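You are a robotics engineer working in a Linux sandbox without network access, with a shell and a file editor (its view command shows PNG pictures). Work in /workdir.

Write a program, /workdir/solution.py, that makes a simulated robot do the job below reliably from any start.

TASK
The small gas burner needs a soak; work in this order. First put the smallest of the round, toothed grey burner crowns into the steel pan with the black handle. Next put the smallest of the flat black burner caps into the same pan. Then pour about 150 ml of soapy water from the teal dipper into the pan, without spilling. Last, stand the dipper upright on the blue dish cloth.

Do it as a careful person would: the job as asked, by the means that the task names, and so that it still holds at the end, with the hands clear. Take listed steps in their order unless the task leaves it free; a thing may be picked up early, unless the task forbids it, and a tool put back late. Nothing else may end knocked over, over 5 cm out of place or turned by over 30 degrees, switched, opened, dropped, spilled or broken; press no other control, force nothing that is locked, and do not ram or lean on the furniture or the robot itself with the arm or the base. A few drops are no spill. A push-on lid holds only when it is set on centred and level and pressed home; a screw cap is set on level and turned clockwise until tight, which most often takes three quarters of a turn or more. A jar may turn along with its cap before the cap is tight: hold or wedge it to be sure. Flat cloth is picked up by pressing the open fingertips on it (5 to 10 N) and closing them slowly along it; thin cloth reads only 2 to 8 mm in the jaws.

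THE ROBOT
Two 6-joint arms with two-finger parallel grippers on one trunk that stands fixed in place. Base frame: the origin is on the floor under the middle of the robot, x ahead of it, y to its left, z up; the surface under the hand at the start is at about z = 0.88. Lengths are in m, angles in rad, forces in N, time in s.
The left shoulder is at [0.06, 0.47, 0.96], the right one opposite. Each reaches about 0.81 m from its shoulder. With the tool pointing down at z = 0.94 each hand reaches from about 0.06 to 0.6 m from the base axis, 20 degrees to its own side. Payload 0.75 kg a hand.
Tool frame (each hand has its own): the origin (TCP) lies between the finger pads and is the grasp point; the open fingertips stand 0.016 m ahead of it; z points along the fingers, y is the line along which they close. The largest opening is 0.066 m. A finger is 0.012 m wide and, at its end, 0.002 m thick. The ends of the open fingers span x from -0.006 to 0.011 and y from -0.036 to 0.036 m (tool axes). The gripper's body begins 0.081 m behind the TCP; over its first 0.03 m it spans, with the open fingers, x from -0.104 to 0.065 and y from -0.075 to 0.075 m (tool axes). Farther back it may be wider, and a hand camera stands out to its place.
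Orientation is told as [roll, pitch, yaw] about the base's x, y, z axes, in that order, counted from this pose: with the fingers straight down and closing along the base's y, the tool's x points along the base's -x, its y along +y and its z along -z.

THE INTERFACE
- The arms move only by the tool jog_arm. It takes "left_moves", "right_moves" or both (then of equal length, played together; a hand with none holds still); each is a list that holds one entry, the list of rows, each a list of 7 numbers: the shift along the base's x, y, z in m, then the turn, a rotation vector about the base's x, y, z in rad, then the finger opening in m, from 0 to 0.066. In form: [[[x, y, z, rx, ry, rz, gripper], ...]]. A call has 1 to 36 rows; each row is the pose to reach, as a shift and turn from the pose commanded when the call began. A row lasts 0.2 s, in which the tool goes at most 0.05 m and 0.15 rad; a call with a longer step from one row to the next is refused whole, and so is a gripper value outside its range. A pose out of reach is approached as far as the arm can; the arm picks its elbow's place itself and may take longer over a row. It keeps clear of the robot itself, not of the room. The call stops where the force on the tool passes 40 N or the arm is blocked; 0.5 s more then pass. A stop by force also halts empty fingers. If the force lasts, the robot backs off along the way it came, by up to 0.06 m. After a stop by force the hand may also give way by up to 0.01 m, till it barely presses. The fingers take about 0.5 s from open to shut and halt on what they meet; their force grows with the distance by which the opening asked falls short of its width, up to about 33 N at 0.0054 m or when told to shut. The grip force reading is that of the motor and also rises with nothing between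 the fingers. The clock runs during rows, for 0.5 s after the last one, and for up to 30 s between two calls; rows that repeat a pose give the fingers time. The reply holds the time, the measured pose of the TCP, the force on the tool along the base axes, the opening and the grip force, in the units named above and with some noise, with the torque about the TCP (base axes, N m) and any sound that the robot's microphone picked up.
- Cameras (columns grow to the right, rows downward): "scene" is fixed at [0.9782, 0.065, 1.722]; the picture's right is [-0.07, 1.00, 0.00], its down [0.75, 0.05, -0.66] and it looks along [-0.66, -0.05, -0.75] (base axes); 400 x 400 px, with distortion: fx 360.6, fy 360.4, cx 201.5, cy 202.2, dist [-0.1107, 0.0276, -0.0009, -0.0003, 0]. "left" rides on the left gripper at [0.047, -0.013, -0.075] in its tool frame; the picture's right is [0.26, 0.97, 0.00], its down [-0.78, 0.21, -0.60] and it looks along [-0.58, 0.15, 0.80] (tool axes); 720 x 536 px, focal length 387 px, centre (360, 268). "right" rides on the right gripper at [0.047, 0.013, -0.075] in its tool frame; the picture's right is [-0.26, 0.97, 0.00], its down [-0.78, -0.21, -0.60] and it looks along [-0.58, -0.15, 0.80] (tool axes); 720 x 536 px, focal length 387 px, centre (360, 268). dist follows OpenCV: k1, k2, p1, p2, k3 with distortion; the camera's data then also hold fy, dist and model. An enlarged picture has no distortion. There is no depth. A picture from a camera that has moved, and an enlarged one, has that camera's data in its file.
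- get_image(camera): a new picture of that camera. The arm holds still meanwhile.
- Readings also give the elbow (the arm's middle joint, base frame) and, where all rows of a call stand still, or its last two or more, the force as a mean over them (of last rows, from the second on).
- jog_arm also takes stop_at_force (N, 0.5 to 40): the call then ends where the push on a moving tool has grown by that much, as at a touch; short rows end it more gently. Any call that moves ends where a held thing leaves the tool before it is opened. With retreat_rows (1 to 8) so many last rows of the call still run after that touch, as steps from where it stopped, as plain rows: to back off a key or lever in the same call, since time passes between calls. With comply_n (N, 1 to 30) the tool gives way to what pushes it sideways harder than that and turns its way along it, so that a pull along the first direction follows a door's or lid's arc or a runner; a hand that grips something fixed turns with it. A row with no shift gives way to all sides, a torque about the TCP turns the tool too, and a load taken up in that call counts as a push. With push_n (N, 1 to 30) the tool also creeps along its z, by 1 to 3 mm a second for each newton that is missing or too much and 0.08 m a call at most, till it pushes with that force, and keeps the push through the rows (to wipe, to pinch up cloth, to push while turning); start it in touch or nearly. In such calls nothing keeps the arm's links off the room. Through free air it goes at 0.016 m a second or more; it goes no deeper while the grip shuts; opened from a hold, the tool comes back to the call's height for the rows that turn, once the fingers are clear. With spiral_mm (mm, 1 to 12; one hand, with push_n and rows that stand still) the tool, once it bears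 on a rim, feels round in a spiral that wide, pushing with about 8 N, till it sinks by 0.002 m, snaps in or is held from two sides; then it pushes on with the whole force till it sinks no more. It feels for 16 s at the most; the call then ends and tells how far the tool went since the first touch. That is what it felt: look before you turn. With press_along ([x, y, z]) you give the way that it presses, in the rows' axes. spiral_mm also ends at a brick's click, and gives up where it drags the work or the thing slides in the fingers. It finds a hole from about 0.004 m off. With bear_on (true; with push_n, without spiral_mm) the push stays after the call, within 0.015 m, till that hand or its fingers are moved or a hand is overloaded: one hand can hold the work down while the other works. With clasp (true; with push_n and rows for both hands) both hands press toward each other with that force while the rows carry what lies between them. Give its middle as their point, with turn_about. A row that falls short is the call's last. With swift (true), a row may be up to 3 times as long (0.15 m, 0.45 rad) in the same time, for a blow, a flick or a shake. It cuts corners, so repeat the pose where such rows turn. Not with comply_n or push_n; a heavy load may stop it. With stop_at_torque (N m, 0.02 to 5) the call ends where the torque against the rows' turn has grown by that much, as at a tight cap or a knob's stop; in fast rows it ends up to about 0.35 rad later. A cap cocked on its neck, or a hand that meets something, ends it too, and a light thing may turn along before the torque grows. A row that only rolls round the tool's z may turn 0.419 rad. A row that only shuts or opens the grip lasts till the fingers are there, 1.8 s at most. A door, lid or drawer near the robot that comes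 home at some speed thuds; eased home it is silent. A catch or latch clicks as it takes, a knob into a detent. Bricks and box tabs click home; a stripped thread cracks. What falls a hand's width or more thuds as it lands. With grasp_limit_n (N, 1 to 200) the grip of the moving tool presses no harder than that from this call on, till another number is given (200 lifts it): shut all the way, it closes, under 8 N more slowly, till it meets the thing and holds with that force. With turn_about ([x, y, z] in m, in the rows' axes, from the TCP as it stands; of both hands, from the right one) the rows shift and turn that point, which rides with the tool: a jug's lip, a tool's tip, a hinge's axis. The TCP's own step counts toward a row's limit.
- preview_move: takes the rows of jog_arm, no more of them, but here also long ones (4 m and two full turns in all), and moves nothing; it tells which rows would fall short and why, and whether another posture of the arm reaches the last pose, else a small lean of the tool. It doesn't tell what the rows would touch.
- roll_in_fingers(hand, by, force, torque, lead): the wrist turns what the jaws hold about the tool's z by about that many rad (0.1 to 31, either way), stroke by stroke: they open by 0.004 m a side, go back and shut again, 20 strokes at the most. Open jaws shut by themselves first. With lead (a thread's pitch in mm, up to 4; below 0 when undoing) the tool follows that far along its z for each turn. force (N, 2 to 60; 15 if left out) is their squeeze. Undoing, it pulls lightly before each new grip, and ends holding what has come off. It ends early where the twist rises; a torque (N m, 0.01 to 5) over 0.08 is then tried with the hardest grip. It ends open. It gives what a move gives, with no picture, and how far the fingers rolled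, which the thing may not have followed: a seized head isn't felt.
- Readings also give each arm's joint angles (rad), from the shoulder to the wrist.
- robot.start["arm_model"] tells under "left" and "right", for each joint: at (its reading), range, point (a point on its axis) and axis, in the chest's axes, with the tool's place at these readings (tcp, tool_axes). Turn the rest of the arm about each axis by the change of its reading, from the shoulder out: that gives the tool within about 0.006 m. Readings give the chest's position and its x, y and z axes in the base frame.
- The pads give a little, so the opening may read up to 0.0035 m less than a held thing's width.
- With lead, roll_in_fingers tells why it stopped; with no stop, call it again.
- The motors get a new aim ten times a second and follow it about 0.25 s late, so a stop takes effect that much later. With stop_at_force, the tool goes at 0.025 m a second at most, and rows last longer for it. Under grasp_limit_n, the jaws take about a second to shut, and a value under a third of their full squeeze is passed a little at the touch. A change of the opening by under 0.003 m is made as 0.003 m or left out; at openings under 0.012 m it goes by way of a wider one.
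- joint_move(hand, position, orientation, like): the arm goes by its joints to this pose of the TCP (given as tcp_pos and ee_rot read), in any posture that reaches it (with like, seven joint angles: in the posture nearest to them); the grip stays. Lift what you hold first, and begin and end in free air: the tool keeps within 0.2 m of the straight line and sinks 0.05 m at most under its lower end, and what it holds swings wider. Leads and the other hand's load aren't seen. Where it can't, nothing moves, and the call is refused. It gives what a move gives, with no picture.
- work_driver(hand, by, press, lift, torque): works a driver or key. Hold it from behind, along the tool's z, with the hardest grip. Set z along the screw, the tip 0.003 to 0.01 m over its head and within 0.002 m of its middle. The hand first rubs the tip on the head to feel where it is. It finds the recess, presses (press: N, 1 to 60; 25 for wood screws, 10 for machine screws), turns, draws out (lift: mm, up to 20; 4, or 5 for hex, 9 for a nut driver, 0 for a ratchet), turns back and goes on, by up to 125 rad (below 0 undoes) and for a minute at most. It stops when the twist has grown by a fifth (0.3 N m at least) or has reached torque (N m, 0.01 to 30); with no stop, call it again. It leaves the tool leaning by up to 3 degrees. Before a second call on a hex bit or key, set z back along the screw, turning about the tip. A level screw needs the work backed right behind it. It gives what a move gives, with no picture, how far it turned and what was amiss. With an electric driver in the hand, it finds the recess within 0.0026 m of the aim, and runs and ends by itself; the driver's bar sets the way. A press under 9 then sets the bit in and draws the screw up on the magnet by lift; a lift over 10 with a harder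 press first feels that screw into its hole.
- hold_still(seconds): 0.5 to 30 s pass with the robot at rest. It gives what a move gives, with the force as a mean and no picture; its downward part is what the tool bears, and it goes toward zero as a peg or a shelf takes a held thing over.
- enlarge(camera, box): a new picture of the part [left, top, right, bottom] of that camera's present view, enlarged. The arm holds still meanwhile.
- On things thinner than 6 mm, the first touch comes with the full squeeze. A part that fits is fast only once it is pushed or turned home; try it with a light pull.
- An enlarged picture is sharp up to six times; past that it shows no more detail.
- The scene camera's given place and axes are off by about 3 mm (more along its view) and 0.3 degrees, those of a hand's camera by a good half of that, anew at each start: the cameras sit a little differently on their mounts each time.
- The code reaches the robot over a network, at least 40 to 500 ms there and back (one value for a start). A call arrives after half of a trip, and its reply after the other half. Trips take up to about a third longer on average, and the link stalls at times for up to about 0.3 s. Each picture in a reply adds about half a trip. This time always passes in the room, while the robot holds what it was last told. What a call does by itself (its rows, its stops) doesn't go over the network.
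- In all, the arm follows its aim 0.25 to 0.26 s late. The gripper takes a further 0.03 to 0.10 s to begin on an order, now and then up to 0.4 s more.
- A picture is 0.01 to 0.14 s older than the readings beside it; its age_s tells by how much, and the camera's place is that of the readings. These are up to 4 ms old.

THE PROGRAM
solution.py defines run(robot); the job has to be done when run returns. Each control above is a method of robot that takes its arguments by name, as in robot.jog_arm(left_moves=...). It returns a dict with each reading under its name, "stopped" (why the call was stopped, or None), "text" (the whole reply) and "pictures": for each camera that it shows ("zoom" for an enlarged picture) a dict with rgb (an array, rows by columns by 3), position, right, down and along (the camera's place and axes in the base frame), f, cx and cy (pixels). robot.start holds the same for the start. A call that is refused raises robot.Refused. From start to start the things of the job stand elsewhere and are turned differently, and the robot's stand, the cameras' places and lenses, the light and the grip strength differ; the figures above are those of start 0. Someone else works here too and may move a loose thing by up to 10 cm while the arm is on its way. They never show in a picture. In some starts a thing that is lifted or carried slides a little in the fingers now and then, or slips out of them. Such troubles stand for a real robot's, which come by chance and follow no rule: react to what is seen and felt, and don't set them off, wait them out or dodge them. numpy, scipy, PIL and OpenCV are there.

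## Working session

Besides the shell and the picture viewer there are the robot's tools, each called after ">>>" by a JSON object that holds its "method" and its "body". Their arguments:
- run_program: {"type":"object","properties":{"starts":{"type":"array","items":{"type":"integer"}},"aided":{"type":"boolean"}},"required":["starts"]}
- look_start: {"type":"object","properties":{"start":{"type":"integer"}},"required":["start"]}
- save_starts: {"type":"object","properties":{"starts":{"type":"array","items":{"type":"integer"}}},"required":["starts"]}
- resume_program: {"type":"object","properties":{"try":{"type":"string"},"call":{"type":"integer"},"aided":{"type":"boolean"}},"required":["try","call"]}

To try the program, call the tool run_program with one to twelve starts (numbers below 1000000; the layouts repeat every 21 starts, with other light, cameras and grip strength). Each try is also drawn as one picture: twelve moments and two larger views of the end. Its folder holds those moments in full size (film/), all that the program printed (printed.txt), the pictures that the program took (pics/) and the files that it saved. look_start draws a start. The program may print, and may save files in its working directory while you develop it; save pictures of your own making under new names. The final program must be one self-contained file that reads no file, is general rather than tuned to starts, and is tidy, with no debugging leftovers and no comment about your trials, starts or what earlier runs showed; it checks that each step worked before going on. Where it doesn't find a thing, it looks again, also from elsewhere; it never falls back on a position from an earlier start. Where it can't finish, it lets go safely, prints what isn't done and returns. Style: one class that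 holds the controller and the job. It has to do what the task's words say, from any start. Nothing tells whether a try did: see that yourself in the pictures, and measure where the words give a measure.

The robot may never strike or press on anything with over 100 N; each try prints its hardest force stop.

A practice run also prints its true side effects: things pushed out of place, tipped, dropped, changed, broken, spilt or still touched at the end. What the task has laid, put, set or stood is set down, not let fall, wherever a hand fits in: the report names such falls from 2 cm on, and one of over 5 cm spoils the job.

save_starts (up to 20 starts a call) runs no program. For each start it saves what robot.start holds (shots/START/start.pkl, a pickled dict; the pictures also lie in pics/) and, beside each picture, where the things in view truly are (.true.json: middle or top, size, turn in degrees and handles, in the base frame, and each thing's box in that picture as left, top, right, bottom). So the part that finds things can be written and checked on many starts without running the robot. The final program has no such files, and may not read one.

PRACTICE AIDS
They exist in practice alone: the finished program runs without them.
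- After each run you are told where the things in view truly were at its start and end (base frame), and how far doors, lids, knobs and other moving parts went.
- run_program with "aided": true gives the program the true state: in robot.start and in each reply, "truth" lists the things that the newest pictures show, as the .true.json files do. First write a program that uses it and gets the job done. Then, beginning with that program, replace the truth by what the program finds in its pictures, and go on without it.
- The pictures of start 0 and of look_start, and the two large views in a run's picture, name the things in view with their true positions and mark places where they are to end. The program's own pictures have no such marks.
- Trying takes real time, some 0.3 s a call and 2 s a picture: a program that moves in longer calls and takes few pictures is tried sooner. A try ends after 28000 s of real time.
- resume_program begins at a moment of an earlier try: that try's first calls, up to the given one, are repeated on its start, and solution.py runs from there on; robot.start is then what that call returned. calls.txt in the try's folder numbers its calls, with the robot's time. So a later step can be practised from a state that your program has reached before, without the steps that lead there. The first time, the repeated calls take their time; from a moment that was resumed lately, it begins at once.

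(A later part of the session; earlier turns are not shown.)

```bash
cd /workdir; ls; wc -l dev/main.py; cat dev/main.py | sed -n 1,420p
```

```text
dev
pics
runs
shots
solution.py
start0
1246 dev/main.py
"""Puts the small burner's crown and cap into the pan, pours 150 ml of soapy water on them
and stands the dipper on the dish cloth."""
from contextlib import suppress
from types import SimpleNamespace as Record

import cv2
import numpy as np
from numpy.linalg import inv, norm
from scipy.ndimage import maximum_filter1d
from scipy.optimize import least_squares
from scipy.spatial.transform import Rotation

TABLE = 0.88
TABLE_EDGE = 0.23
# Beyond this depth the worktop is taken to be crowded.
BARE_DEPTH = 0.49
TRAVEL_HEIGHT = 1.06
SKIM_HEIGHT = 0.025
OPEN = 0.066
PINCH_PITCH = 0.25
LETTING_GO = 0.006
LEANING = 0.027
WANTED_ML = 150.0
UP = np.array([0.0, 0.0, 1.0])
TOOL_DOWN = np.diag([-1.0, 1.0, -1.0])
STOP_ROOM = 0.09
STRAIGHTEST_ELBOW = 0.36
BENT_ELBOW = 1.15
EASY_REACH = 0.582
# The joints sag by so many radians for each metre of the hand's lever; friction grows with what they bear.
SOFTNESS = np.array([0, 0.055, 0.01, 0.028, 0.018, 0])
LOADED_SOFTNESS = np.array([0, 0.08, 0.022, 0.144, 0.087, 0])
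JOINT_PLAY = np.array([0.0025, 0.007, 0.0053, 0.0017, 0.003, 0.0028])
PLAY_PER_SAG = np.array([0, 0.38, 0.27, 0.2, 0, 0])
TRIES = 10


# ------------------------------------------------------------------ geometry

def turn(vector):
    return Rotation.from_rotvec(vector).as_matrix()


def turn_vector(matrix):
    return Rotation.from_matrix(matrix).as_rotvec()


def heading(angle):
    angle = np.asarray(angle, float)
    return np.stack([np.cos(angle), np.sin(angle), 0 * angle], -1)


def bearing(start, end):
    return np.arctan2(end[1] - start[1], end[0] - start[0])


def wrap(angle):
    return (angle + np.pi) % (2 * np.pi) - np.pi


def pose(position=(0, 0, 0), rotation=np.eye(3)):
    frame = np.zeros(np.broadcast_shapes(np.shape(position)[:-1], rotation.shape[:-2]) + (4, 4))
    frame[..., :3, :3], frame[..., :3, 3], frame[..., 3, 3] = rotation, position, 1
    return frame


def standing(position, yaw=0.0, height=TABLE):
    return pose([position[0], position[1], height], turn(UP * yaw))


def origin(frame):
    return frame[..., :3, 3]


def yaw_of(frame):
    return np.arctan2(frame[1, 0], frame[0, 0])


def apart(one, other):
    return norm(origin(one)[:2] - origin(other)[:2])


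def apply(frame, points):
    return points @ np.swapaxes(frame[..., :3, :3], -1, -2) + origin(frame)[..., None, :]


def between(start, end, count=24):
    share = np.linspace(0, 1, count)[:, None]
    spin = turn_vector(end[:3, :3] @ start[:3, :3].T)
    return pose(origin(start) + share * (origin(end) - origin(start)), turn(share * spin) @ start[:3, :3])


def rings(*radius_and_height, count=72):
    circle = heading(np.arange(count) * 2 * np.pi / count)
    return np.vstack([circle * radius + UP * height for radius, height in radius_and_height])


def finger(gap, side):
    """Corners of one finger's cross-sections from its tip to its root, in the tool's frame."""
    return np.array([[0.002 + edge * (0.007 + 0.31 * back), side * (gap / 2 + out), 0.016 - back]
                     for back in np.linspace(0, 0.072, 10) for edge in (-1, 1)
                     for out in (0.1 * back, 0.002 + 0.375 * back)])


def block(*spans):
    return np.stack(np.meshgrid(*spans), -1).reshape(-1, 3)


def hand_parts(gap):
    return [finger(gap, -1), finger(gap, 1), block((-0.03, 0.065), (-0.075, 0.075), (-0.16, -0.078)),
            block((-0.104, -0.03), (-0.025, 0.025), (-0.125, -0.078))]


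def fingers(gap):
    return np.vstack([finger(gap, -1), finger(gap, 1)])


PALM = block(np.linspace(-0.104, 0.065, 12), np.linspace(-0.075, 0.075, 7), -0.078)


# ------------------------------------------------------------------ kinematics

def chain(arm, angles):
    """The tool's frames at rows of joint angles, and their Jacobians."""
    frame, axes, points = pose(np.zeros((len(angles), 3))), [], []
    for axis, point, angle in zip(arm.axes, arm.points, (angles - arm.home).T):
        axes.append(frame[:, :3, :3] @ axis)
        points.append(frame[:, :3, :3] @ point + origin(frame))
        rotation = turn(angle[:, None] * axis)
        frame = frame @ pose(point - rotation @ point, rotation)
    frame, axes = frame @ arm.tool, np.stack(axes, 1)
    sweeps = np.cross(axes, origin(frame)[:, None] - np.stack(points, 1))
    return frame, np.concatenate([sweeps, 0.2 * axes], 2).transpose(0, 2, 1)


def true_tool(arm, angles):
    return pose(arm.shift) @ chain(arm, np.atleast_2d(angles) + arm.offsets)[0]


def solve(arm, frames):
    """Joint readings that truly bring the tool to the frames; not numbers where it cannot get."""
    frames = pose(-arm.shift) @ np.reshape(frames, (-1, 4, 4))
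    angles = np.tile([0, 0, 1.3, 0, 1.5, 0.0], (len(frames), 1))
    way = origin(frames) - arm.points[1]
    angles[:, 0] = np.arctan2(way[:, 1], way[:, 0])
    for _ in range(30):
        reached, jacobian = chain(arm, angles)
        spin = turn_vector(frames[:, :3, :3] @ reached[:, :3, :3].transpose(0, 2, 1))
        miss = np.c_[origin(frames) - origin(reached), 0.2 * spin]
        if np.abs(miss).max() < 1e-5:
            break
        across = jacobian.transpose(0, 2, 1)
        step = np.linalg.solve(across @ jacobian + 1e-5 * np.eye(6), across @ miss[..., None])[..., 0]
        angles += step / np.maximum(1, np.abs(step).max(1, keepdims=True) / 0.4)
    angles -= arm.offsets
    angles[:, 5] = wrap(angles[:, 5])
    angles[norm(miss, axis=1) > 1e-3] = np.nan
    return angles


def continuous(roll, angles):
    """Paths of joint angles with the wrist's roll going on from `roll` without a jump."""
    angles = angles.copy()
    steps = wrap(np.diff(angles[..., 5], axis=-1, prepend=roll))
    angles[..., 5] = roll + np.cumsum(steps, -1)
    return angles


def give(arm, angles):
    """How far the joints sag at rows of angles, and how far friction holds them back."""
    sag = -chain(arm, angles)[1][:, 2] * (LOADED_SOFTNESS if arm.holding is DIPPER else SOFTNESS)
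    return sag, JOINT_PLAY + PLAY_PER_SAG * np.abs(sag)


def margin(arm, angles):
    """How far the joints stay from their stops."""
    return np.nan_to_num(np.minimum(angles - arm.limits[0], arm.limits[1] - angles).min(-1), nan=-1.0)


# ------------------------------------------------------------------ pictures

def view_of(picture):
    axes = Rotation.from_matrix(np.c_[picture['right'], picture['down'], picture['along']]).as_matrix()
    return Record(rgb=picture['rgb'], frame=pose(picture['position'], axes), dist=picture.get('dist', (0, 0)),
                  focal=np.array([picture['f'], picture.get('fy', picture['f'])]),
                  centre=np.array([picture['cx'], picture['cy']]),
                  free=np.pad(np.ones(np.subtract(picture['rgb'].shape[:2], 4), np.float32), 2))


def project(view, points):
    local = (points - origin(view.frame)) @ view.frame[:3, :3]
    ray = local[..., :2] / np.maximum(local[..., 2:], 1e-3)
    square = np.minimum((ray ** 2).sum(-1, keepdims=True), 1.5)
    return ray * (1 + view.dist[0] * square + view.dist[1] * square ** 2) * view.focal + view.centre


def pixel_size(view, point):
    return norm(point - origin(view.frame)) / view.focal[0]


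def sample(image, pixels):
    pixels = np.clip(pixels - 0.5, -1e4, 1e4).astype(np.float32)
    return cv2.remap(image, pixels[..., 0], pixels[..., 1], cv2.INTER_LINEAR, borderMode=cv2.BORDER_REPLICATE)


def cover(view, points, border):
    """Marks the part of a picture that a convex body hides."""
    hull = cv2.convexHull(np.int32(np.clip(project(view, points), -1e4, 1e4)))
    cv2.fillConvexPoly(view.free, hull, 0)
    cv2.polylines(view.free, [hull], True, 0, 2 * border)


def level_grid(middle, height, half, step):
    span = np.arange(-half, half + 1e-9, step)
    return np.stack(np.broadcast_arrays(middle[0] + span[:, None], middle[1] + span, height), -1)


def darkness(view):
    grey = view.rgb.mean(2, dtype=np.float32)
    return -grey / max(np.percentile(grey, 80), 30)


def tealness(view):
    return np.minimum(view.rgb @ np.float32([-1, 2, -1]), view.rgb @ np.float32([-2, 2, 0])) / 120


def ring_score(image, free, radius, soft, signed):
    """How much of a circle of this radius (in cells) round each cell runs along an edge."""
    smooth = cv2.GaussianBlur(image, (0, 0), 1.0)
    slope = -np.gradient(smooth, axis=0) - 1j * np.gradient(smooth, axis=1)
    slope = free * slope / (np.abs(slope) + soft)
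    span = np.arange(-int(radius) - 3, int(radius) + 4)
    offset = span[:, None] + 1j * span
    weight = np.exp(-0.5 * (np.abs(offset) - radius) ** 2)
    outward = offset / np.maximum(np.abs(offset), 1)
    terms = [(slope ** power, outward ** power * weight / weight.sum()) for power in ((1, 2) if signed else (2,))]
    return sum(cv2.filter2D(np.float32(part(field)), -1, np.float32(part(kernel)), borderType=cv2.BORDER_CONSTANT)
               for field, kernel in terms for part in (np.real, np.imag)) / len(terms)


def candidates(view, kind, middle, half):
    """Places within `half` of the middle where a thing of this kind may stand, the likeliest first."""
    step = 0.002
    cells = level_grid(middle, TABLE + kind.height, half + kind.radius + 0.01, step)
    pixels = project(view, cells)
    image = cv2.GaussianBlur(kind.image(view), (0, 0), max(0.3, 0.4 * step / pixel_size(view, middle)))
    score = ring_score(sample(image, pixels), sample(view.free, pixels), kind.radius / step, kind.soft, kind.signed)
    score[np.abs(cells[..., :2] - middle[:2]).max(-1) > half] = 0
    best = (score >= cv2.dilate(score, np.ones((15, 15)))) & (score > 0.1)
    return cells[best][np.argsort(-score[best])]


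def handle_direction(view, kind, place):
    """The direction in which a bar of the handle's colour leaves the vessel, and how clearly it does."""
    angles = np.arange(0, 2 * np.pi, 0.02)
    axis = np.linspace(*kind.handle, 30)[7:-4]
    bar = heading(angles)[:, None] * axis[:, :1] + UP * axis[:, 2:] + [*place[:2], TABLE]
    aside = heading(angles + np.pi / 2)[:, None]
    coloured = np.float32(kind.image(view) > kind.handle_tone)
    coloured = cv2.GaussianBlur(coloured, (0, 0), 0.003 / pixel_size(view, place))
    left, middle, right = (sample(coloured, project(view, bar + aside * shift)) for shift in (-0.022, 0, 0.022))
    free = sample(view.free, project(view, bar))
    score = (free * middle * (1 - 0.6 * np.maximum(left, right))).mean(1) + 0.3 * (free * middle).min(1)
    score = cv2.GaussianBlur(np.tile(score, 3)[None], (0, 0), 3)[0, len(angles):-len(angles)]
    return wrap(angles[np.argmax(score)]), score.max()


def is_toothed(view, kind, frame):
    """Whether the part's top is patterned all over, as a crown's is and a cap's is not."""
    blur = max(0.7, 0.0005 / pixel_size(view, origin(frame)))
    fine, coarse = (cv2.GaussianBlur(darkness(view), (0, 0), width) for width in (blur, 3 * blur))
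    top = apply(frame, rings(*[(radius, kind.top) for radius in (0.004, 0.008, 0.012, 0.015, 0.018)]))
    return np.median(sample(np.abs(fine - coarse), project(view, top)[None])) > 0.014


def stands_free(view, frame):
    """Whether bright bare table shows round a dark part, as it does not round the big crown's inner ring."""
    around, part = (-sample(darkness(view), project(view, apply(frame, rings(ring)))[None])
                    for ring in ((0.042, 0), (0.015, 0.01)))
    return np.percentile(around, 70) > 1.5 * np.median(part)


def outline(view, frame, parts):
    """Points on the outline of a thing made of convex parts: (own points, pixels, outward normals)."""
    hulls, found = [], []
    for cloud, count in parts:
        corners = project(view, apply(frame, cloud)).astype(np.float32)
        hull = cv2.convexHull(corners, returnPoints=False)[:, 0]
        hulls.append(corners[hull])
        hull = np.r_[hull, hull[0]]
        way = np.r_[0, np.cumsum(norm(np.diff(corners[hull], axis=0), axis=1))]
        stops = np.arange(count) * way[-1] / count
        points = np.stack([np.interp(stops, way, axis) for axis in cloud[hull].T], -1)
        pixels = project(view, apply(frame, points))
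        along = np.roll(pixels, -1, 0) - np.roll(pixels, 1, 0)
        found.append(np.c_[points, pixels, along[:, ::-1] * [1, -1] / (norm(along, axis=1, keepdims=True) + 1e-9)])
    found = np.array([row for own, rows in zip(hulls, found) for row in rows
                      if all(hull is own or cv2.pointPolygonTest(hull, tuple(row[3:5]), True) < -2 for hull in hulls)])
    return found[:, :3], found[:, 3:5], found[:, 5:]


def edge_offsets(image, pixels, normals, reach, signed):
    """How far along each normal the image falls off most steeply, and by how much it falls there."""
    steps = np.arange(-int(reach) - 3, int(reach) + 3.1, 0.5)
    profile = sample(image, pixels[:, None] + normals[:, None] * steps[:, None])
    fall = profile[:, :-6] - profile[:, 6:]
    if not signed:
        fall = cv2.GaussianBlur(np.abs(fall), (7, 1), 0)
    steps = steps[3:-3]
    best = np.argmax(fall * (1 - 0.4 * (steps / steps[-1]) ** 2), axis=1)
    height = fall[np.arange(len(fall)), best]
    weight = np.maximum(fall - 0.6 * height[:, None], 0) * (np.abs(steps - steps[best, None]) <= 2.5) + 1e-12
    return weight @ steps / weight.sum(1), height


def fit(view, kind, frame, spread, reach, pivot=(0, 0, 0)):
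    """Moves a thing's outline onto the picture's edges, which lie within `reach` of it. `spread` tells how far
    it may shift and turn about its `pivot`. Returns its frame and the share of its visible outline that was found."""
    image = cv2.GaussianBlur(kind.image(view), (0, 0), 0.8)
    size, spread, change = pixel_size(view, origin(frame)), np.array(spread), np.zeros(6)

    def moved(x):
        about = frame @ pose(pivot)
        return pose(origin(about) + x[:3] * spread[:3], turn(x[3:] * spread[3:]) @ about[:3, :3]) @ inv(pose(pivot))

    def misses(x):
        return ((project(view, apply(moved(x), points)) - edges) * normals).sum(1)[seen] * size

    def cost(x):
        miss = misses(x) / max(reach / 5, 0.5 * size)
        return np.r_[np.sign(miss) * np.sqrt(np.log1p(miss ** 2)) * 0.7, x]

    for reach in np.geomspace(reach, 0.0015, 5):
        points, pixels, normals = outline(view, moved(change), kind.parts)
        offsets, falls = edge_offsets(image, pixels, normals, max(reach / size, 1.5), kind.signed)
        edges = pixels + normals * offsets[:, None]
        seen = (falls > kind.contrast) & (sample(view.free, edges[None])[0] > 0.99)
        change = least_squares(cost, change, max_nfev=12).x
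    visible = max(sample(view.free, pixels[None]).sum(), 0.6 * len(points))
    return moved(change), np.sum(np.abs(misses(change)) < max(0.0009, size)) / visible


# ------------------------------------------------------------------ the things

CROWN = Record(name='crown', gap=0.046, radius=0.023, height=0.015, top=0.02, handle=None, toothed=True,
               rim=0.012, tips=0.001,
               image=darkness, signed=True, soft=0.04, contrast=0.06, share=0.35, tilt_error=1.0,
               parts=[(rings((0.0236, 0.012), (0.0236, 0.014), (0.0213, 0.02)), 60)])
CAP = Record(name='cap', gap=0.053, radius=0.0265, height=0.003, top=0.005, handle=None, toothed=False,
             rim=0.001, tips=-0.003,
             image=darkness, signed=True, soft=0.04, contrast=0.1, share=0.55, tilt_error=0.02,
             parts=[(rings((0.0265, 0.0008), (0.0265, 0.0035), (0.0251, 0.005)), 60)])
PAN = Record(name='pan', radius=0.068, height=0.071, top=0.072, inside=0.064, floor=0.004,
             handle=np.array([[0.08, 0, 0.06], [0.21, 0, 0.087]]), handle_tone=-0.42,
             image=darkness, signed=False, soft=0.01, contrast=0.1, share=0.48, tilt_error=0.05,
             parts=[(np.vstack([rings((0.0682, 0.071)),
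                                [[x, 40 * x * x - 0.076, 0.071] for x in (-0.008, 0, 0.008)]]), 100)])
DIPPER = Record(name='dipper', gap=0.02, radius=0.075, height=0.082, top=0.088,
                handle=np.array([[0.08, 0, 0.078], [0.2, 0, 0.084]]), handle_tone=0.45,
                image=tealness, signed=True, soft=0.05, contrast=0.15, share=0.35, tilt_error=0.012,
                parts=[(rings((0.0752, 0.079), (0.0752, 0.082), (0.074, 0.083)), 100),
                       (rings((0.071, 0.078), (0.0563, 0.0025), (0.0538, 0)), 100),
                       (np.array([[x, side * width, z] for x, width, heights in
                                  ((0.08, 0.011, (0.0745, 0.0825)), (0.19, 0.0131, (0.0815, 0.0863)))
                                  for side in (-1, 1) for z in heights]), 60)])
KINDS = {kind.name: kind for kind in (CROWN, CAP, PAN, DIPPER)}
CLOTH_SIDE = 0.2

# The hand takes the dipper's handle from its sides, leaning back so that the handle's end bears under the hand.
HANDLE_ROTATION = turn(UP * np.pi) @ turn([0, -0.5, 0]) @ TOOL_DOWN
HANDLE_GRIP = pose(np.array([0.11, 0, 0.082]) + 0.03 * HANDLE_ROTATION[:, 2], HANDLE_ROTATION)
GRIPPED = np.array([0.11, 0, 0.078])
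BEARING = np.array([0.185, 0, 0.084])
DIPPER_BOWL = np.vstack([rings((0.056, 0), (0.062, 0.03), (0.076, 0.08), count=24), rings((0.03, 0), count=8)])
DIPPER_BODY = np.vstack([DIPPER_BOWL, block(np.linspace(0.09, 0.207, 8), 0, 0.076)])
# A slow stream runs down the dipper's wall and leaves it at the foot, so foot and spout both go over the pan.
DIPPER_FOOT = np.array([0, -0.056, 0])
DIPPER_LIP = np.array([0, -0.085, 0.083])
FOOT_BEHIND = 0.024
CARRY_HEIGHT = 1.0
DRY_TILT = 0.2
# The water stands over the lip before it runs: about so many millilitres stay in beyond what a level allows.
HELD_BACK = 106.0
# Water is this share of the volume that the cone under its visible edge has.
FILLED_SHARE = 0.885


def water_below(tilt, point):
    """Millilitres that the dipper holds under a level through its own `point` when it is tilted to its spout."""
    heights = np.arange(0.0025, 0.085, 0.001)
    radii = 0.0545 + 0.19 * heights
    cut = np.clip((point[1] + (point[2] - heights) / np.tan(max(tilt, 0.03))) / radii, -1, 1)
    return FILLED_SHARE * 1000 * np.sum(radii ** 2 * (np.pi - np.arccos(cut) + cut * np.sqrt(1 - cut ** 2)))


def water_line(view, frame):
    """Height of the water over the dipper's foot at points round its wall; not numbers where it is hidden."""
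    angles = np.radians(np.arange(-60, 241, 2.0))
    heights = np.arange(0.076, 0.025, -0.00025)
    wall = apply(frame, heading(angles)[:, None] * (0.0545 + 0.19 * heights)[:, None] + UP * heights[:, None])
    colours = sample(cv2.GaussianBlur(view.rgb.astype(np.float32), (0, 0), 0.8), project(view, wall))
    teal = colours[..., 0] < 0.55 * colours[..., 1]
    dry = np.clip(np.argmin(teal, axis=1), 0, len(heights) - 1)
    rows = np.arange(len(angles))
    toward = origin(view.frame) - origin(frame)
    facing = heading(angles) @ frame[:3, :3].T @ toward / norm(toward[:2]) < -0.35
    below = colours[rows, np.minimum(dry + 20, len(heights) - 1)].mean(1)
    good = facing & (dry > 4) & (below > 0.45 * np.median(below[facing]))
    return np.where(good, (wall[rows, dry, 2] - origin(frame)[2]) / frame[2, 2], np.nan)


class Soak:
    """The controller of both arms and the job."""

    def __init__(self, robot):
        self.robot = robot
        self.left, self.right = self.describe('left'), self.describe('right')
        self.note(robot.start)
        self.scene = view_of(robot.start['pictures']['scene'])
        self.scene_shift = np.zeros(3)
```

```bash
cd /workdir; cat dev/main.py | sed -n 420,860p
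```

```text
        self.scene_shift = np.zeros(3)
        self.places, self.marks = {}, {}
        self.hold, self.blind = None, []
        self.held_back, self.full, self.poured, self.tipped = HELD_BACK, None, 0.0, 0.0
        self.take_over(self.left)
        self.take_over(self.right)

    # -------------------------------------------------------------- arms

    def describe(self, name):
        start = self.robot.start
        model, chest = start['arm_model'][name], np.array(start['chest position'])
        home, limits, points, axes = (np.delete(model[key], 2, 0) for key in ('at', 'range', 'point', 'axis'))
        limits = limits + [STOP_ROOM, -STOP_ROOM]
        limits[2, 0] = max(limits[2, 0], STRAIGHTEST_ELBOW)
        tool = pose(model['tcp'] + chest, Rotation.from_matrix(np.transpose(model['tool_axes'])).as_matrix())
        rotation = Rotation.from_euler('xyz', start[name + '_ee_rot']).as_matrix() @ TOOL_DOWN
        mount = inv(pose(start[name + '_tcp_pos'], rotation)) @ view_of(start['pictures'][name]).frame
        return Record(name=name, home=home, limits=limits.T, points=points + chest,
                      axes=axes / norm(axes, axis=1)[:, None], tool=tool, mount=mount,
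                      offsets=np.zeros(6), shift=np.zeros(3), mount_shift=np.zeros(3), sights=[],
                      asked=None, sag=np.zeros(6), slack=np.zeros(6),
                      opening=OPEN, holding=None, taken=None, first_gap=None)

    def take_over(self, arm):
        """Aims the arm at its own readings, so that it is known what pose the rows of a call count from."""
        start, arm.asked = self.robot.start, arm.angles
        with suppress(self.robot.Refused):
            self.note(self.robot.joint_move(hand=arm.name, position=start[arm.name + '_tcp_pos'],
                                            orientation=start[arm.name + '_ee_rot']))
        (arm.sag,), (play,) = give(arm, arm.angles[None])
        arm.slack = np.clip(arm.asked + arm.sag - arm.angles, -play, play)

    def note(self, reply):
        for arm in (self.left, self.right):
            arm.angles = np.delete(reply[arm.name + '_joint angles'], 2)
            arm.gap = reply[arm.name + '_finger_gap']
        return reply

    def tool(self, arm):
        return true_tool(arm, arm.angles)[0]

    def jog(self, arm, path):
        """One call through rows of joint angles, with the joints' sag and play made up for.
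        False if the arm was stopped."""
        before, lag, (sags, plays) = arm.angles, arm.asked - arm.angles, give(arm, path)
        side, anchor, aims = np.clip(arm.slack / plays[0], -1, 1), arm.angles, [arm.asked]
        for angles, sag, play in zip(path, sags, plays):
            moved = np.abs(angles - anchor) > 0.002
            side = np.where(moved, np.sign(angles - anchor), side)
            anchor = np.where(moved, angles, anchor)
            aim = angles + lag + (side * play - arm.slack) - (sag - arm.sag)
            aims.append(np.clip(aim, arm.limits[0] + 0.01, arm.limits[1] - 0.01))
        frames = chain(arm, np.array(aims + aims[-1:] * 2))[0]
        spins = turn_vector(frames[1:, :3, :3] @ frames[0, :3, :3].T)
        rows = np.c_[origin(frames[1:]) - origin(frames[0]), spins, np.full(len(spins), arm.opening)]
        reply = self.note(self.robot.jog_arm(**{arm.name + '_moves': [rows.tolist()]}))
        stopped = reply['stopped'] or 'out of reach' in reply['text']
        arm.asked = arm.angles if stopped else aims[-1]
        (sag,), (play,) = give(arm, arm.angles[None])
        stuck = np.clip(arm.slack + (arm.asked - arm.angles - lag) + (sag - arm.sag), -play, play)
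        arm.slack = np.where((np.abs(arm.angles - before) > 0.002) & (not stopped), side * play, stuck)
        arm.sag = sag
        self.check_load(arm)
        return not stopped

    @staticmethod
    def check_load(arm):
        if arm.holding and arm.gap < 0.004:
            kind, arm.holding = arm.holding, None
            raise RuntimeError(f'the {kind.name} slipped out of the hand')

    def glide(self, arm, path, speed):
        """Goes along a path of joint angles, easing in and out. False if the arm was stopped."""
        path = np.clip(np.vstack([arm.angles, path]), arm.limits[0] + 0.02, arm.limits[1] - 0.02)
        frames = chain(arm, path)[0]
        shifts = norm(np.diff(origin(frames), axis=0), axis=1)
        spins = norm(turn_vector(frames[1:, :3, :3] @ frames[:-1, :3, :3].transpose(0, 2, 1)), axis=1)
        way = np.r_[0, np.cumsum(np.maximum(shifts / 0.018, spins / 0.06) / speed + 1e-9)]
        calls = int(way[-1] // 32) + 1
        share = np.linspace(0, 1, int(way[-1] / calls) + 3)[1:]
        stops = (np.arange(calls)[:, None] + share ** 2 * (3 - 2 * share)) * way[-1] / calls
        return all(self.jog(arm, np.stack([np.interp(row, way, joint) for joint in path.T], -1)) for row in stops)

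    def follow(self, arm, path, speed=1.0):
        """Goes to the end of a path. A stretched arm's own friction can stop it; it then goes on more slowly."""
        if margin(arm, path[-1]) < -0.15 or np.isnan(path).any():
            raise RuntimeError(f'the {arm.name} arm does not reach there')
        for slower in (1, 2, 3):
            if self.glide(arm, path, speed / slower):
                return
            if arm.angles[2] > BENT_ELBOW:
                break
            path = path[np.argmin(norm(path - arm.angles, axis=1)):]
        raise RuntimeError(f'the {arm.name} arm was stopped')

    def move(self, arm, frame, speed=1.0, within=None):
        """Goes straight to the frame, and once or twice more if it comes to rest over `within` off it."""
        for _ in range(3):
            self.follow(arm, continuous(arm.angles[5], solve(arm, between(self.tool(arm), frame, 12))), speed)
            miss = inv(frame) @ self.tool(arm)
            if within is None or max(norm(origin(miss)), 0.1 * norm(turn_vector(miss[:3, :3]))) < within:
                return

    def lift(self, arm, shifts, speed, within=None):
        """Shifts the hand by the first of the shifts that the arm makes with ease."""
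        lifted = pose(shifts) @ self.tool(arm)
        self.move(arm, lifted[np.argmax(np.minimum(margin(arm, solve(arm, lifted)), 0.08))], speed, within)

    def travel(self, arm, frame):
        """Goes to the frame by way of a height that clears everything on the table."""
        stops = [arm.angles]
        for end in (self.tool(arm), frame):
            lifts = np.linspace(max(0, TRAVEL_HEIGHT - end[2, 3]), 0, 8)
            angles = solve(arm, pose(lifts[:, None] * UP) @ end)
            stops += list(angles[margin(arm, angles) > 0.05][:1])
        stops.append(solve(arm, frame)[0])
        self.follow(arm, np.vstack([np.linspace(a, b, 12) for a, b in zip(stops, stops[1:])]))

    @staticmethod
    def before(arm, frame, back):
        """The tool's frame `back` before the given one, pitched and twisted no more than the joints need."""
        changes = block(0, np.arange(10) * -0.05, np.arange(-5, 6) * 0.05)
        frames = frame @ pose(rotation=turn(changes @ HANDLE_ROTATION)) @ pose(-UP * back)
        score = 20 * np.minimum(margin(arm, solve(arm, frames)), 0.05) - norm(changes, axis=1)
        return frames[np.argmax(score)]

    def withdraw(self, arm):
        """Draws a hand that is down among the things back along its fingers."""
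        if self.tool(arm)[2, 3] < 0.97 and arm.holding is not DIPPER:
            self.move(arm, self.before(arm, self.tool(arm), 0.1), 0.5)

    def grip(self, arm, opening):
        arm.opening, arm.holding = float(np.clip(opening, 0, OPEN)), None
        self.note(self.robot.jog_arm(**{arm.name + '_moves': [[[0, 0, 0, 0, 0, 0, arm.opening]] * 5]}))

    def grasp(self, arm, kind, place):
        """Shuts the fingers on the thing that stands at the place."""
        self.grip(arm, 0)
        if abs(arm.gap - kind.gap) > 0.009:
            self.grip(arm, OPEN)
            raise RuntimeError(f'the fingers missed the {kind.name}')
        arm.holding, arm.taken, arm.first_gap = kind, place, arm.gap
        self.hold = inv(self.tool(arm)) @ place
        del self.places[kind.name]

    def wait(self, seconds):
        self.note(self.robot.hold_still(seconds=seconds))

    def park(self, arm):
        """Takes the hand out of the scene camera's way."""
        rest = pose([0.26, arm.points[1][1], 1.13], TOOL_DOWN)
        if arm.holding is DIPPER:
            self.carry(standing((0.4, 0.22), 2.4, CARRY_HEIGHT))
        elif norm(origin(self.tool(arm)) - origin(rest)) > 0.04:
            self.travel(arm, rest)

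    def clearance(self, points, ignore=(), in_pan=False):
        """How far each cloud of points stays from the things on the table."""
        gaps = [np.ones(points.shape[:-1])]
        for name, frame in self.places.items():
            kind, local = KINDS[name], apply(inv(frame), points)
            if name in ignore:
                continue
            radius = norm(local[..., :2], axis=-1)
            beside = kind.inside - radius if in_pan and kind is PAN else radius - kind.radius - 0.004
            above = local[..., 2] - kind.top
            inside = np.minimum(np.maximum(beside, above), 0)
            gaps.append(np.hypot(np.maximum(beside, 0), np.maximum(above, 0)) + inside)
            if kind.handle is not None:
                root, end = kind.handle
                along = np.clip((local[..., :1] - root[0]) / (end[0] - root[0]), 0, 1)
                gaps.append(norm(local - root - along * (end - root), axis=-1) - 0.012)
        return np.min(gaps, axis=(0, -1))

    # -------------------------------------------------------------- seeing

    def scene_view(self, picture):
        view = view_of(picture)
        view.frame = pose(self.scene_shift) @ view.frame
        for arm in (self.left, self.right):
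            for part in hand_parts(arm.gap):
                cover(view, apply(self.tool(arm), part), 3)
        return view

    def overview(self):
        return self.scene_view(self.robot.get_image(camera='scene')['pictures']['scene'])

    def zoom(self, point, half):
        """An enlarged picture from the scene camera of what lies within `half` of the point."""
        size = self.scene.rgb.shape[0]
        width = int(np.clip(2 * half / pixel_size(self.scene, point), size / 6, size))
        corner = np.clip(project(self.scene, point) - width / 2, 0, size - width).astype(int).tolist()
        reply = self.robot.enlarge(camera='scene', box=corner + [corner[0] + width, corner[1] + width])
        return self.scene_view(reply['pictures']['zoom'])

    def camera(self, arm):
        return self.tool(arm) @ pose(arm.mount_shift) @ arm.mount

    def hand_view(self, arm):
        view = view_of(self.robot.get_image(camera=arm.name)['pictures'][arm.name])
        view.frame = self.camera(arm)
        for side in (-1, 1):
            cover(view, apply(self.tool(arm), finger(arm.gap, side)), 12)
        return view

    def spot(self, view, kind, near, half, spread, height=TABLE):
        """The frame of the thing of this kind that the picture shows best within `half` of `near`, or None."""
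        known, best, best_share = self.places.get(kind.name), None, kind.share
        lowered = Record(**{**vars(view), 'frame': pose(UP * (TABLE - height)) @ view.frame})
        guesses = []
        for place in candidates(lowered, kind, near, half)[:4]:
            direction, clear = (0.0, 1.0) if kind.handle is None else handle_direction(view, kind, place)
            if clear > 0.4:
                guesses.append((place, direction))
            elif known is not None and apart(known, pose(place)) < 0.025:
                guesses.append((place, yaw_of(known)))
        if known is not None and apart(known, pose(near)) < 0.01:
            guesses.append((origin(known), yaw_of(known)))
        for place, direction in guesses:
            frame, share = fit(view, kind, standing(place, direction, height), spread, 0.005)
            if kind.handle is None and (is_toothed(view, kind, frame) != kind.toothed
                                        or height == TABLE and not stands_free(view, frame)):
                continue
            if share > best_share:
                best, best_share = frame, share + 0.02
        return best

    def look_for(self, kind, near, half):
        """Looks with the scene camera; what it finds also serves the hands as a landmark."""
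        size = 0.03 if kind.handle is None else 0.16
        view = self.zoom(np.r_[near[:2], TABLE + kind.top / 2], max(half, 0.03) + size)
        if self.left.holding:
            cover(view, apply(self.dipper(), DIPPER_BOWL), 3)
        frame = self.spot(view, kind, near, half, (0.01, 0.01, 1e-6, 1e-6, 1e-6, 0.05))
        if frame is not None:
            mark = self.marks.get(kind.name)
            if mark is None or norm(mark.place - origin(frame)) > 0.004:
                self.marks[kind.name] = Record(place=origin(frame), error=0.004 if kind is CROWN else 0.002)
            self.places[kind.name] = frame
        return frame is not None

    def has_left(self, kind, place, within):
        """Whether the thing was last seen over `within` off the place; for the dipper, a turn counts too."""
        now = self.places[kind.name]
        return apart(place, now) > within or kind is DIPPER and abs(wrap(yaw_of(now) - yaw_of(place))) > 0.15

    def check_place(self, kind, within):
        """Breaks off if the scene camera shows that the thing has been moved."""
        place = self.places[kind.name]
        if self.look_for(kind, origin(place), 0.12) and self.has_left(kind, place, within):
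            raise RuntimeError(f'the {kind.name} is not where it was')
        self.places[kind.name] = place

    def find(self, kind):
        """Finds a thing wherever it stands: at its last place, in the whole scene, and else with a hand."""
        known = self.places.get(kind.name)
        if known is not None and self.look_for(kind, origin(known), 0.02):
            return
        self.park(self.left)
        self.park(self.right)
        everywhere = np.array([0.5, 0, TABLE]), 0.6
        for middle, half in (everywhere if known is None else (origin(known), 0.2), everywhere):
            places = candidates(self.overview(), kind, middle, half)
            places = [place for place in places if 0.17 < place[0] < 0.75 and not self.in_pan(place, kind)]
            if any(self.look_for(kind, place, kind.radius) for place in places[:8]):
                return
        arm = self.left if kind is DIPPER else self.right
        places = arm.points[1] + np.vstack([reach * heading(np.sign(-arm.points[1][1]) * np.array([0.1, 0.5, 0.9, 1.2]))
                                            for reach in (0.3, 0.48)])
        likeliest = origin(self.places.get(kind.name, self.places.get('pan', pose(middle))))
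        for place in sorted(places * [1, 1, 0] + UP * TABLE, key=lambda place: norm(place - likeliest)):
            if self.peer(arm, place, 0.22) and self.sight(arm, kind, place, 0.15):
                return
        if kind.handle is None:
            self.places.pop(kind.name, None)
        raise RuntimeError(f'the {kind.name} is nowhere to be seen')

    def in_pan(self, place, kind):
        return kind is not PAN and 'pan' in self.places and norm((place - origin(self.places['pan']))[:2]) < PAN.radius

    def peer(self, arm, point, distance, twist=0.0, lean=0.2):
        """Brings the hand where its camera sees the point between the fingertips. False if it cannot."""
        outward = bearing(arm.points[1], point)
        leans = lean + np.arange(0, 0.7, 0.1)
        rotations = turn(UP * outward) @ turn(leans[:, None] * [0, -1, 0]) @ turn(UP * twist) @ TOOL_DOWN
        frames = pose(point - rotations @ [0.03 - 0.4 * distance, 0, distance], rotations)
        good = margin(arm, solve(arm, frames)) > 0.1
        if good.any():
            self.travel(arm, frames[np.argmax(good)])
        return good.any()

    def sight(self, arm, kind, near=None, half=0.12):
        """Looks for a thing with the hand's camera, and learns from it how the arm's readings err."""
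        sure = len(arm.sights) >= 3
        tilt = 0.02 if sure or kind is CROWN else 0.07
        spread = (0.01, 0.01, 0.004 if sure else 0.015, tilt, tilt, 0.05)
        view = self.hand_view(arm)
        frame = self.spot(view, kind, origin(self.places[kind.name]) if near is None else near, half, spread)
        if frame is None or self.in_pan(origin(frame), kind):
            return False
        mark = self.marks.get(kind.name)
        if mark is None or norm((mark.place - origin(frame))[:2]) > (0.012 if sure else 0.06):
            mark = self.marks[kind.name] = Record(place=origin(standing(origin(frame))), error=0.03)
        seen = inv(view.frame) @ frame
        arm.sights.append(Record(angles=arm.angles, seen=seen, mark=mark, kind=kind))
        self.calibrate(arm)
        frame = self.camera(arm) @ seen
        self.places[kind.name] = standing(origin(frame), yaw_of(frame), (frame[2, 3] + TABLE) / 2)
        return True

    @staticmethod
    def calibrate(arm):
        """Fits the offsets of the arm's joints, foot and camera to all that its camera has seen."""
        marks = list({id(sight.mark): sight.mark for sight in arm.sights}.values())
        which = [[id(mark) for mark in marks].index(id(sight.mark)) for sight in arm.sights]
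        angles, seen = (np.array([getattr(sight, key) for sight in arm.sights]) for key in ('angles', 'seen'))
        middles = np.array([pose(UP * sight.kind.height) for sight in arm.sights])
        errors = 0.001 + 0.004 * norm(origin(seen), axis=1)[:, None]
        tilt_errors = np.array([[sight.kind.tilt_error] for sight in arm.sights])
        spread = np.r_[0.015, 0.015, 0.015, 0.05, 0.05, 0.02, 0.01, 0.01, 0.004, [0.0015] * 3]

        def cost(x):
            arm.offsets, arm.shift, arm.mount_shift = np.split(x[:12] * spread, [6, 9])
            places = np.array([mark.place + np.r_[shift * mark.error, 0]
                               for mark, shift in zip(marks, x[12:].reshape(-1, 2))])
            found = true_tool(arm, angles) @ pose(arm.mount_shift) @ arm.mount @ seen @ middles
            misses = (origin(found) - origin(middles) - places[which]) / errors
            return np.r_[x, misses.ravel(), (found[:, :2, 2] / tilt_errors).ravel()]

        cost(least_squares(cost, np.zeros(12 + 2 * len(marks)), loss='soft_l1', f_scale=1.5).x)

    def learn_arm(self, arm, kind, distance):
        """Looks at a thing from three sides, so that the arm's error is known before the hand goes near."""
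        for twist, lean, more in ((0.0, 0.2, 0.05), (1.1, 0.4, 0.0), (-1.1, 0.1, 0.02)):
            if self.peer(arm, origin(self.places[kind.name]) + UP * kind.height, distance + more, twist, lean):
                self.sight(arm, kind)

    def range_scene(self):
        """Corrects the scene camera's distance by the size at which it shows the standing dipper."""
        if not self.look_for(DIPPER, origin(self.places['dipper']), 0.02):
            return
        place = self.places['dipper']
        view = self.zoom(origin(place) + UP * 0.05, 0.115)
        frame, share = fit(view, DIPPER, place, (0.02, 0.02, 0.02, 1e-6, 1e-6, 0.02), 0.003)
        if share > 0.6:
            self.scene_shift = self.scene_shift + origin(place) - origin(frame)
            self.marks.clear()

    def see_cloth(self):
        """The places where the blue cloth's middle may lie by what the scene camera shows of it, if it shows any."""
        view, step = self.overview(), 0.004
        cover(view, apply(self.dipper() if self.left.holding else self.places['dipper'], DIPPER_BOWL), 2)
        cover(view, apply(self.places['pan'], rings((PAN.radius, 0), (PAN.radius, PAN.top))), 2)
        cells = level_grid((0.55, 0), TABLE, 0.55, step)
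        colours, free = sample(view.rgb, project(view, cells)), sample(view.free, project(view, cells))
        shade = colours.mean(2) * free
        white = np.median(colours[shade > np.percentile(shade[shade > 0], 60)], axis=0)
        red, green, blue = np.moveaxis(colours / white, 2, 0)
        bluish = (red < 0.72 * blue) & (red > 0.45 * blue) & (green < 0.93 * blue) & (blue > 0.3)
        votes = np.float32(free * np.where(bluish, 1, -0.3 * (red > 0.5)))
        around, yaws = level_grid((0, 0), 0, 0.148, step), np.arange(16) * np.pi / 32
        squares = [np.float32(np.abs(around @ turn(UP * yaw)).max(-1) < CLOTH_SIDE / 2) for yaw in yaws]
        score = np.max([cv2.filter2D(votes, -1, square / square.sum()) for square in squares], axis=0)
        return cells[score > max(score.max() - 0.005, 0.15)]

    def find_cloth(self):
        places = self.see_cloth()
        if not len(places) or np.ptp(places, axis=0).max() > 0.03:
            self.park(self.left)
            self.park(self.right)
            places = self.see_cloth()
        if not len(places):
            raise RuntimeError('the cloth is nowhere to be seen')
        return places.mean(0)

    # -------------------------------------------------------------- crown and cap

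    def plan_pinch(self, kind):
        """The tool's frame for taking a part from the table, with level fingertips clear of its neighbours."""
        arm, place = self.right, origin(self.places[kind.name])
        yaws, pitches, _ = block(np.arange(-12, 12) * np.pi / 12, np.arange(-5, 6) * 0.125, 0).T
        rotations = turn(yaws[:, None] * UP) @ turn(pitches[:, None] * [0, 1, 0]) @ TOOL_DOWN
        lowest = np.sign(-rotations[:, 2, 0].round(3))
        tips = np.c_[0.002 + 0.004 * lowest, 0 * lowest, 0 * lowest + 0.016]
        frames = pose(place + UP * kind.tips, rotations) @ pose(-tips)
        angles = solve(arm, frames)
        reach = np.minimum(margin(arm, angles), margin(arm, solve(arm, pose(UP * 0.11) @ frames)))
        room = self.clearance(apply(frames, np.vstack([fingers(OPEN), PALM])), ignore=[kind.name])
        score = 30 * np.minimum(room, 0.03) + 3 * np.minimum(reach, 0.2) - np.abs(np.abs(pitches) - PINCH_PITCH)
        score -= 0.05 * np.abs(np.nan_to_num(angles[:, 5])) + 0.5 * (pitches < 0)
        best = np.argmax(np.where(reach > 0.03, score, -np.inf))
        if reach[best] <= 0.03 or room[best] < -0.003:
            raise RuntimeError(f'the hand cannot get at the {kind.name}')
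        return inv(pose(place)) @ frames[best]

    def close_in(self, arm, kind, aim, backs):
        """Goes down to a thing step by step, seeing after each step that it is still there."""
        self.travel(arm, aim(self.places[kind.name], backs[0]))
        for back in backs:
            place = self.places[kind.name]
            self.move(arm, aim(place, back), 0.5, 0.003)
            seen = self.sight(arm, kind) or self.look_for(kind, origin(place), 0.02)
            if not seen or self.has_left(kind, place, 0.015):
                raise RuntimeError(f'the {kind.name} is not where it was')

    def pick(self, kind):
        """Takes the part and lifts it just off the table."""
        arm = self.right
        self.grip(arm, OPEN)
        self.find(PAN)
        self.find(kind)
        pinch = self.plan_pinch(kind)

        def aim(place, back=0.0):
            return pose(origin(place) + UP * back) @ pinch

        self.close_in(arm, kind, aim, (0.11, 0.06, kind.top + 0.012 - kind.tips))
        place = self.places[kind.name]
        self.move(arm, aim(place, kind.top + 0.008 - kind.tips), 0.3, 0.0012)
        with suppress(RuntimeError):
            self.move(arm, aim(place), 0.3)
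            if self.tool(arm)[2, 3] - aim(place)[2, 3] > 0.002 - min(kind.tips, 0):
                self.move(arm, aim(place), 0.3)
        self.grasp(arm, kind, standing(origin(self.tool(arm) @ inv(pinch))))
        pan = self.places['pan']
        away = max(0, 0.145 - apart(pan, place)) * heading(bearing(origin(pan), origin(place)))
        self.lift(arm, UP * SKIM_HEIGHT + np.array([[1], [0.5], [0]]) * away, 0.6)

    def load(self):
        """Points of the right hand's fingers and of the part in them, in the tool's frame."""
        kind = self.right.holding
        part = rings((kind.radius, kind.rim), (0.01, 0), count=24)
        return np.vstack([fingers(self.right.gap + LETTING_GO), apply(self.hold, part)])

    def room_for_load(self, frames):
        """How far the right hand and its part stay from the things, whether they are outside the pan or in it."""
        points = apply(frames, self.load())
        return np.minimum(np.maximum(self.clearance(points), self.clearance(points, in_pan=True)),
                          self.clearance(apply(frames, PALM)))
```

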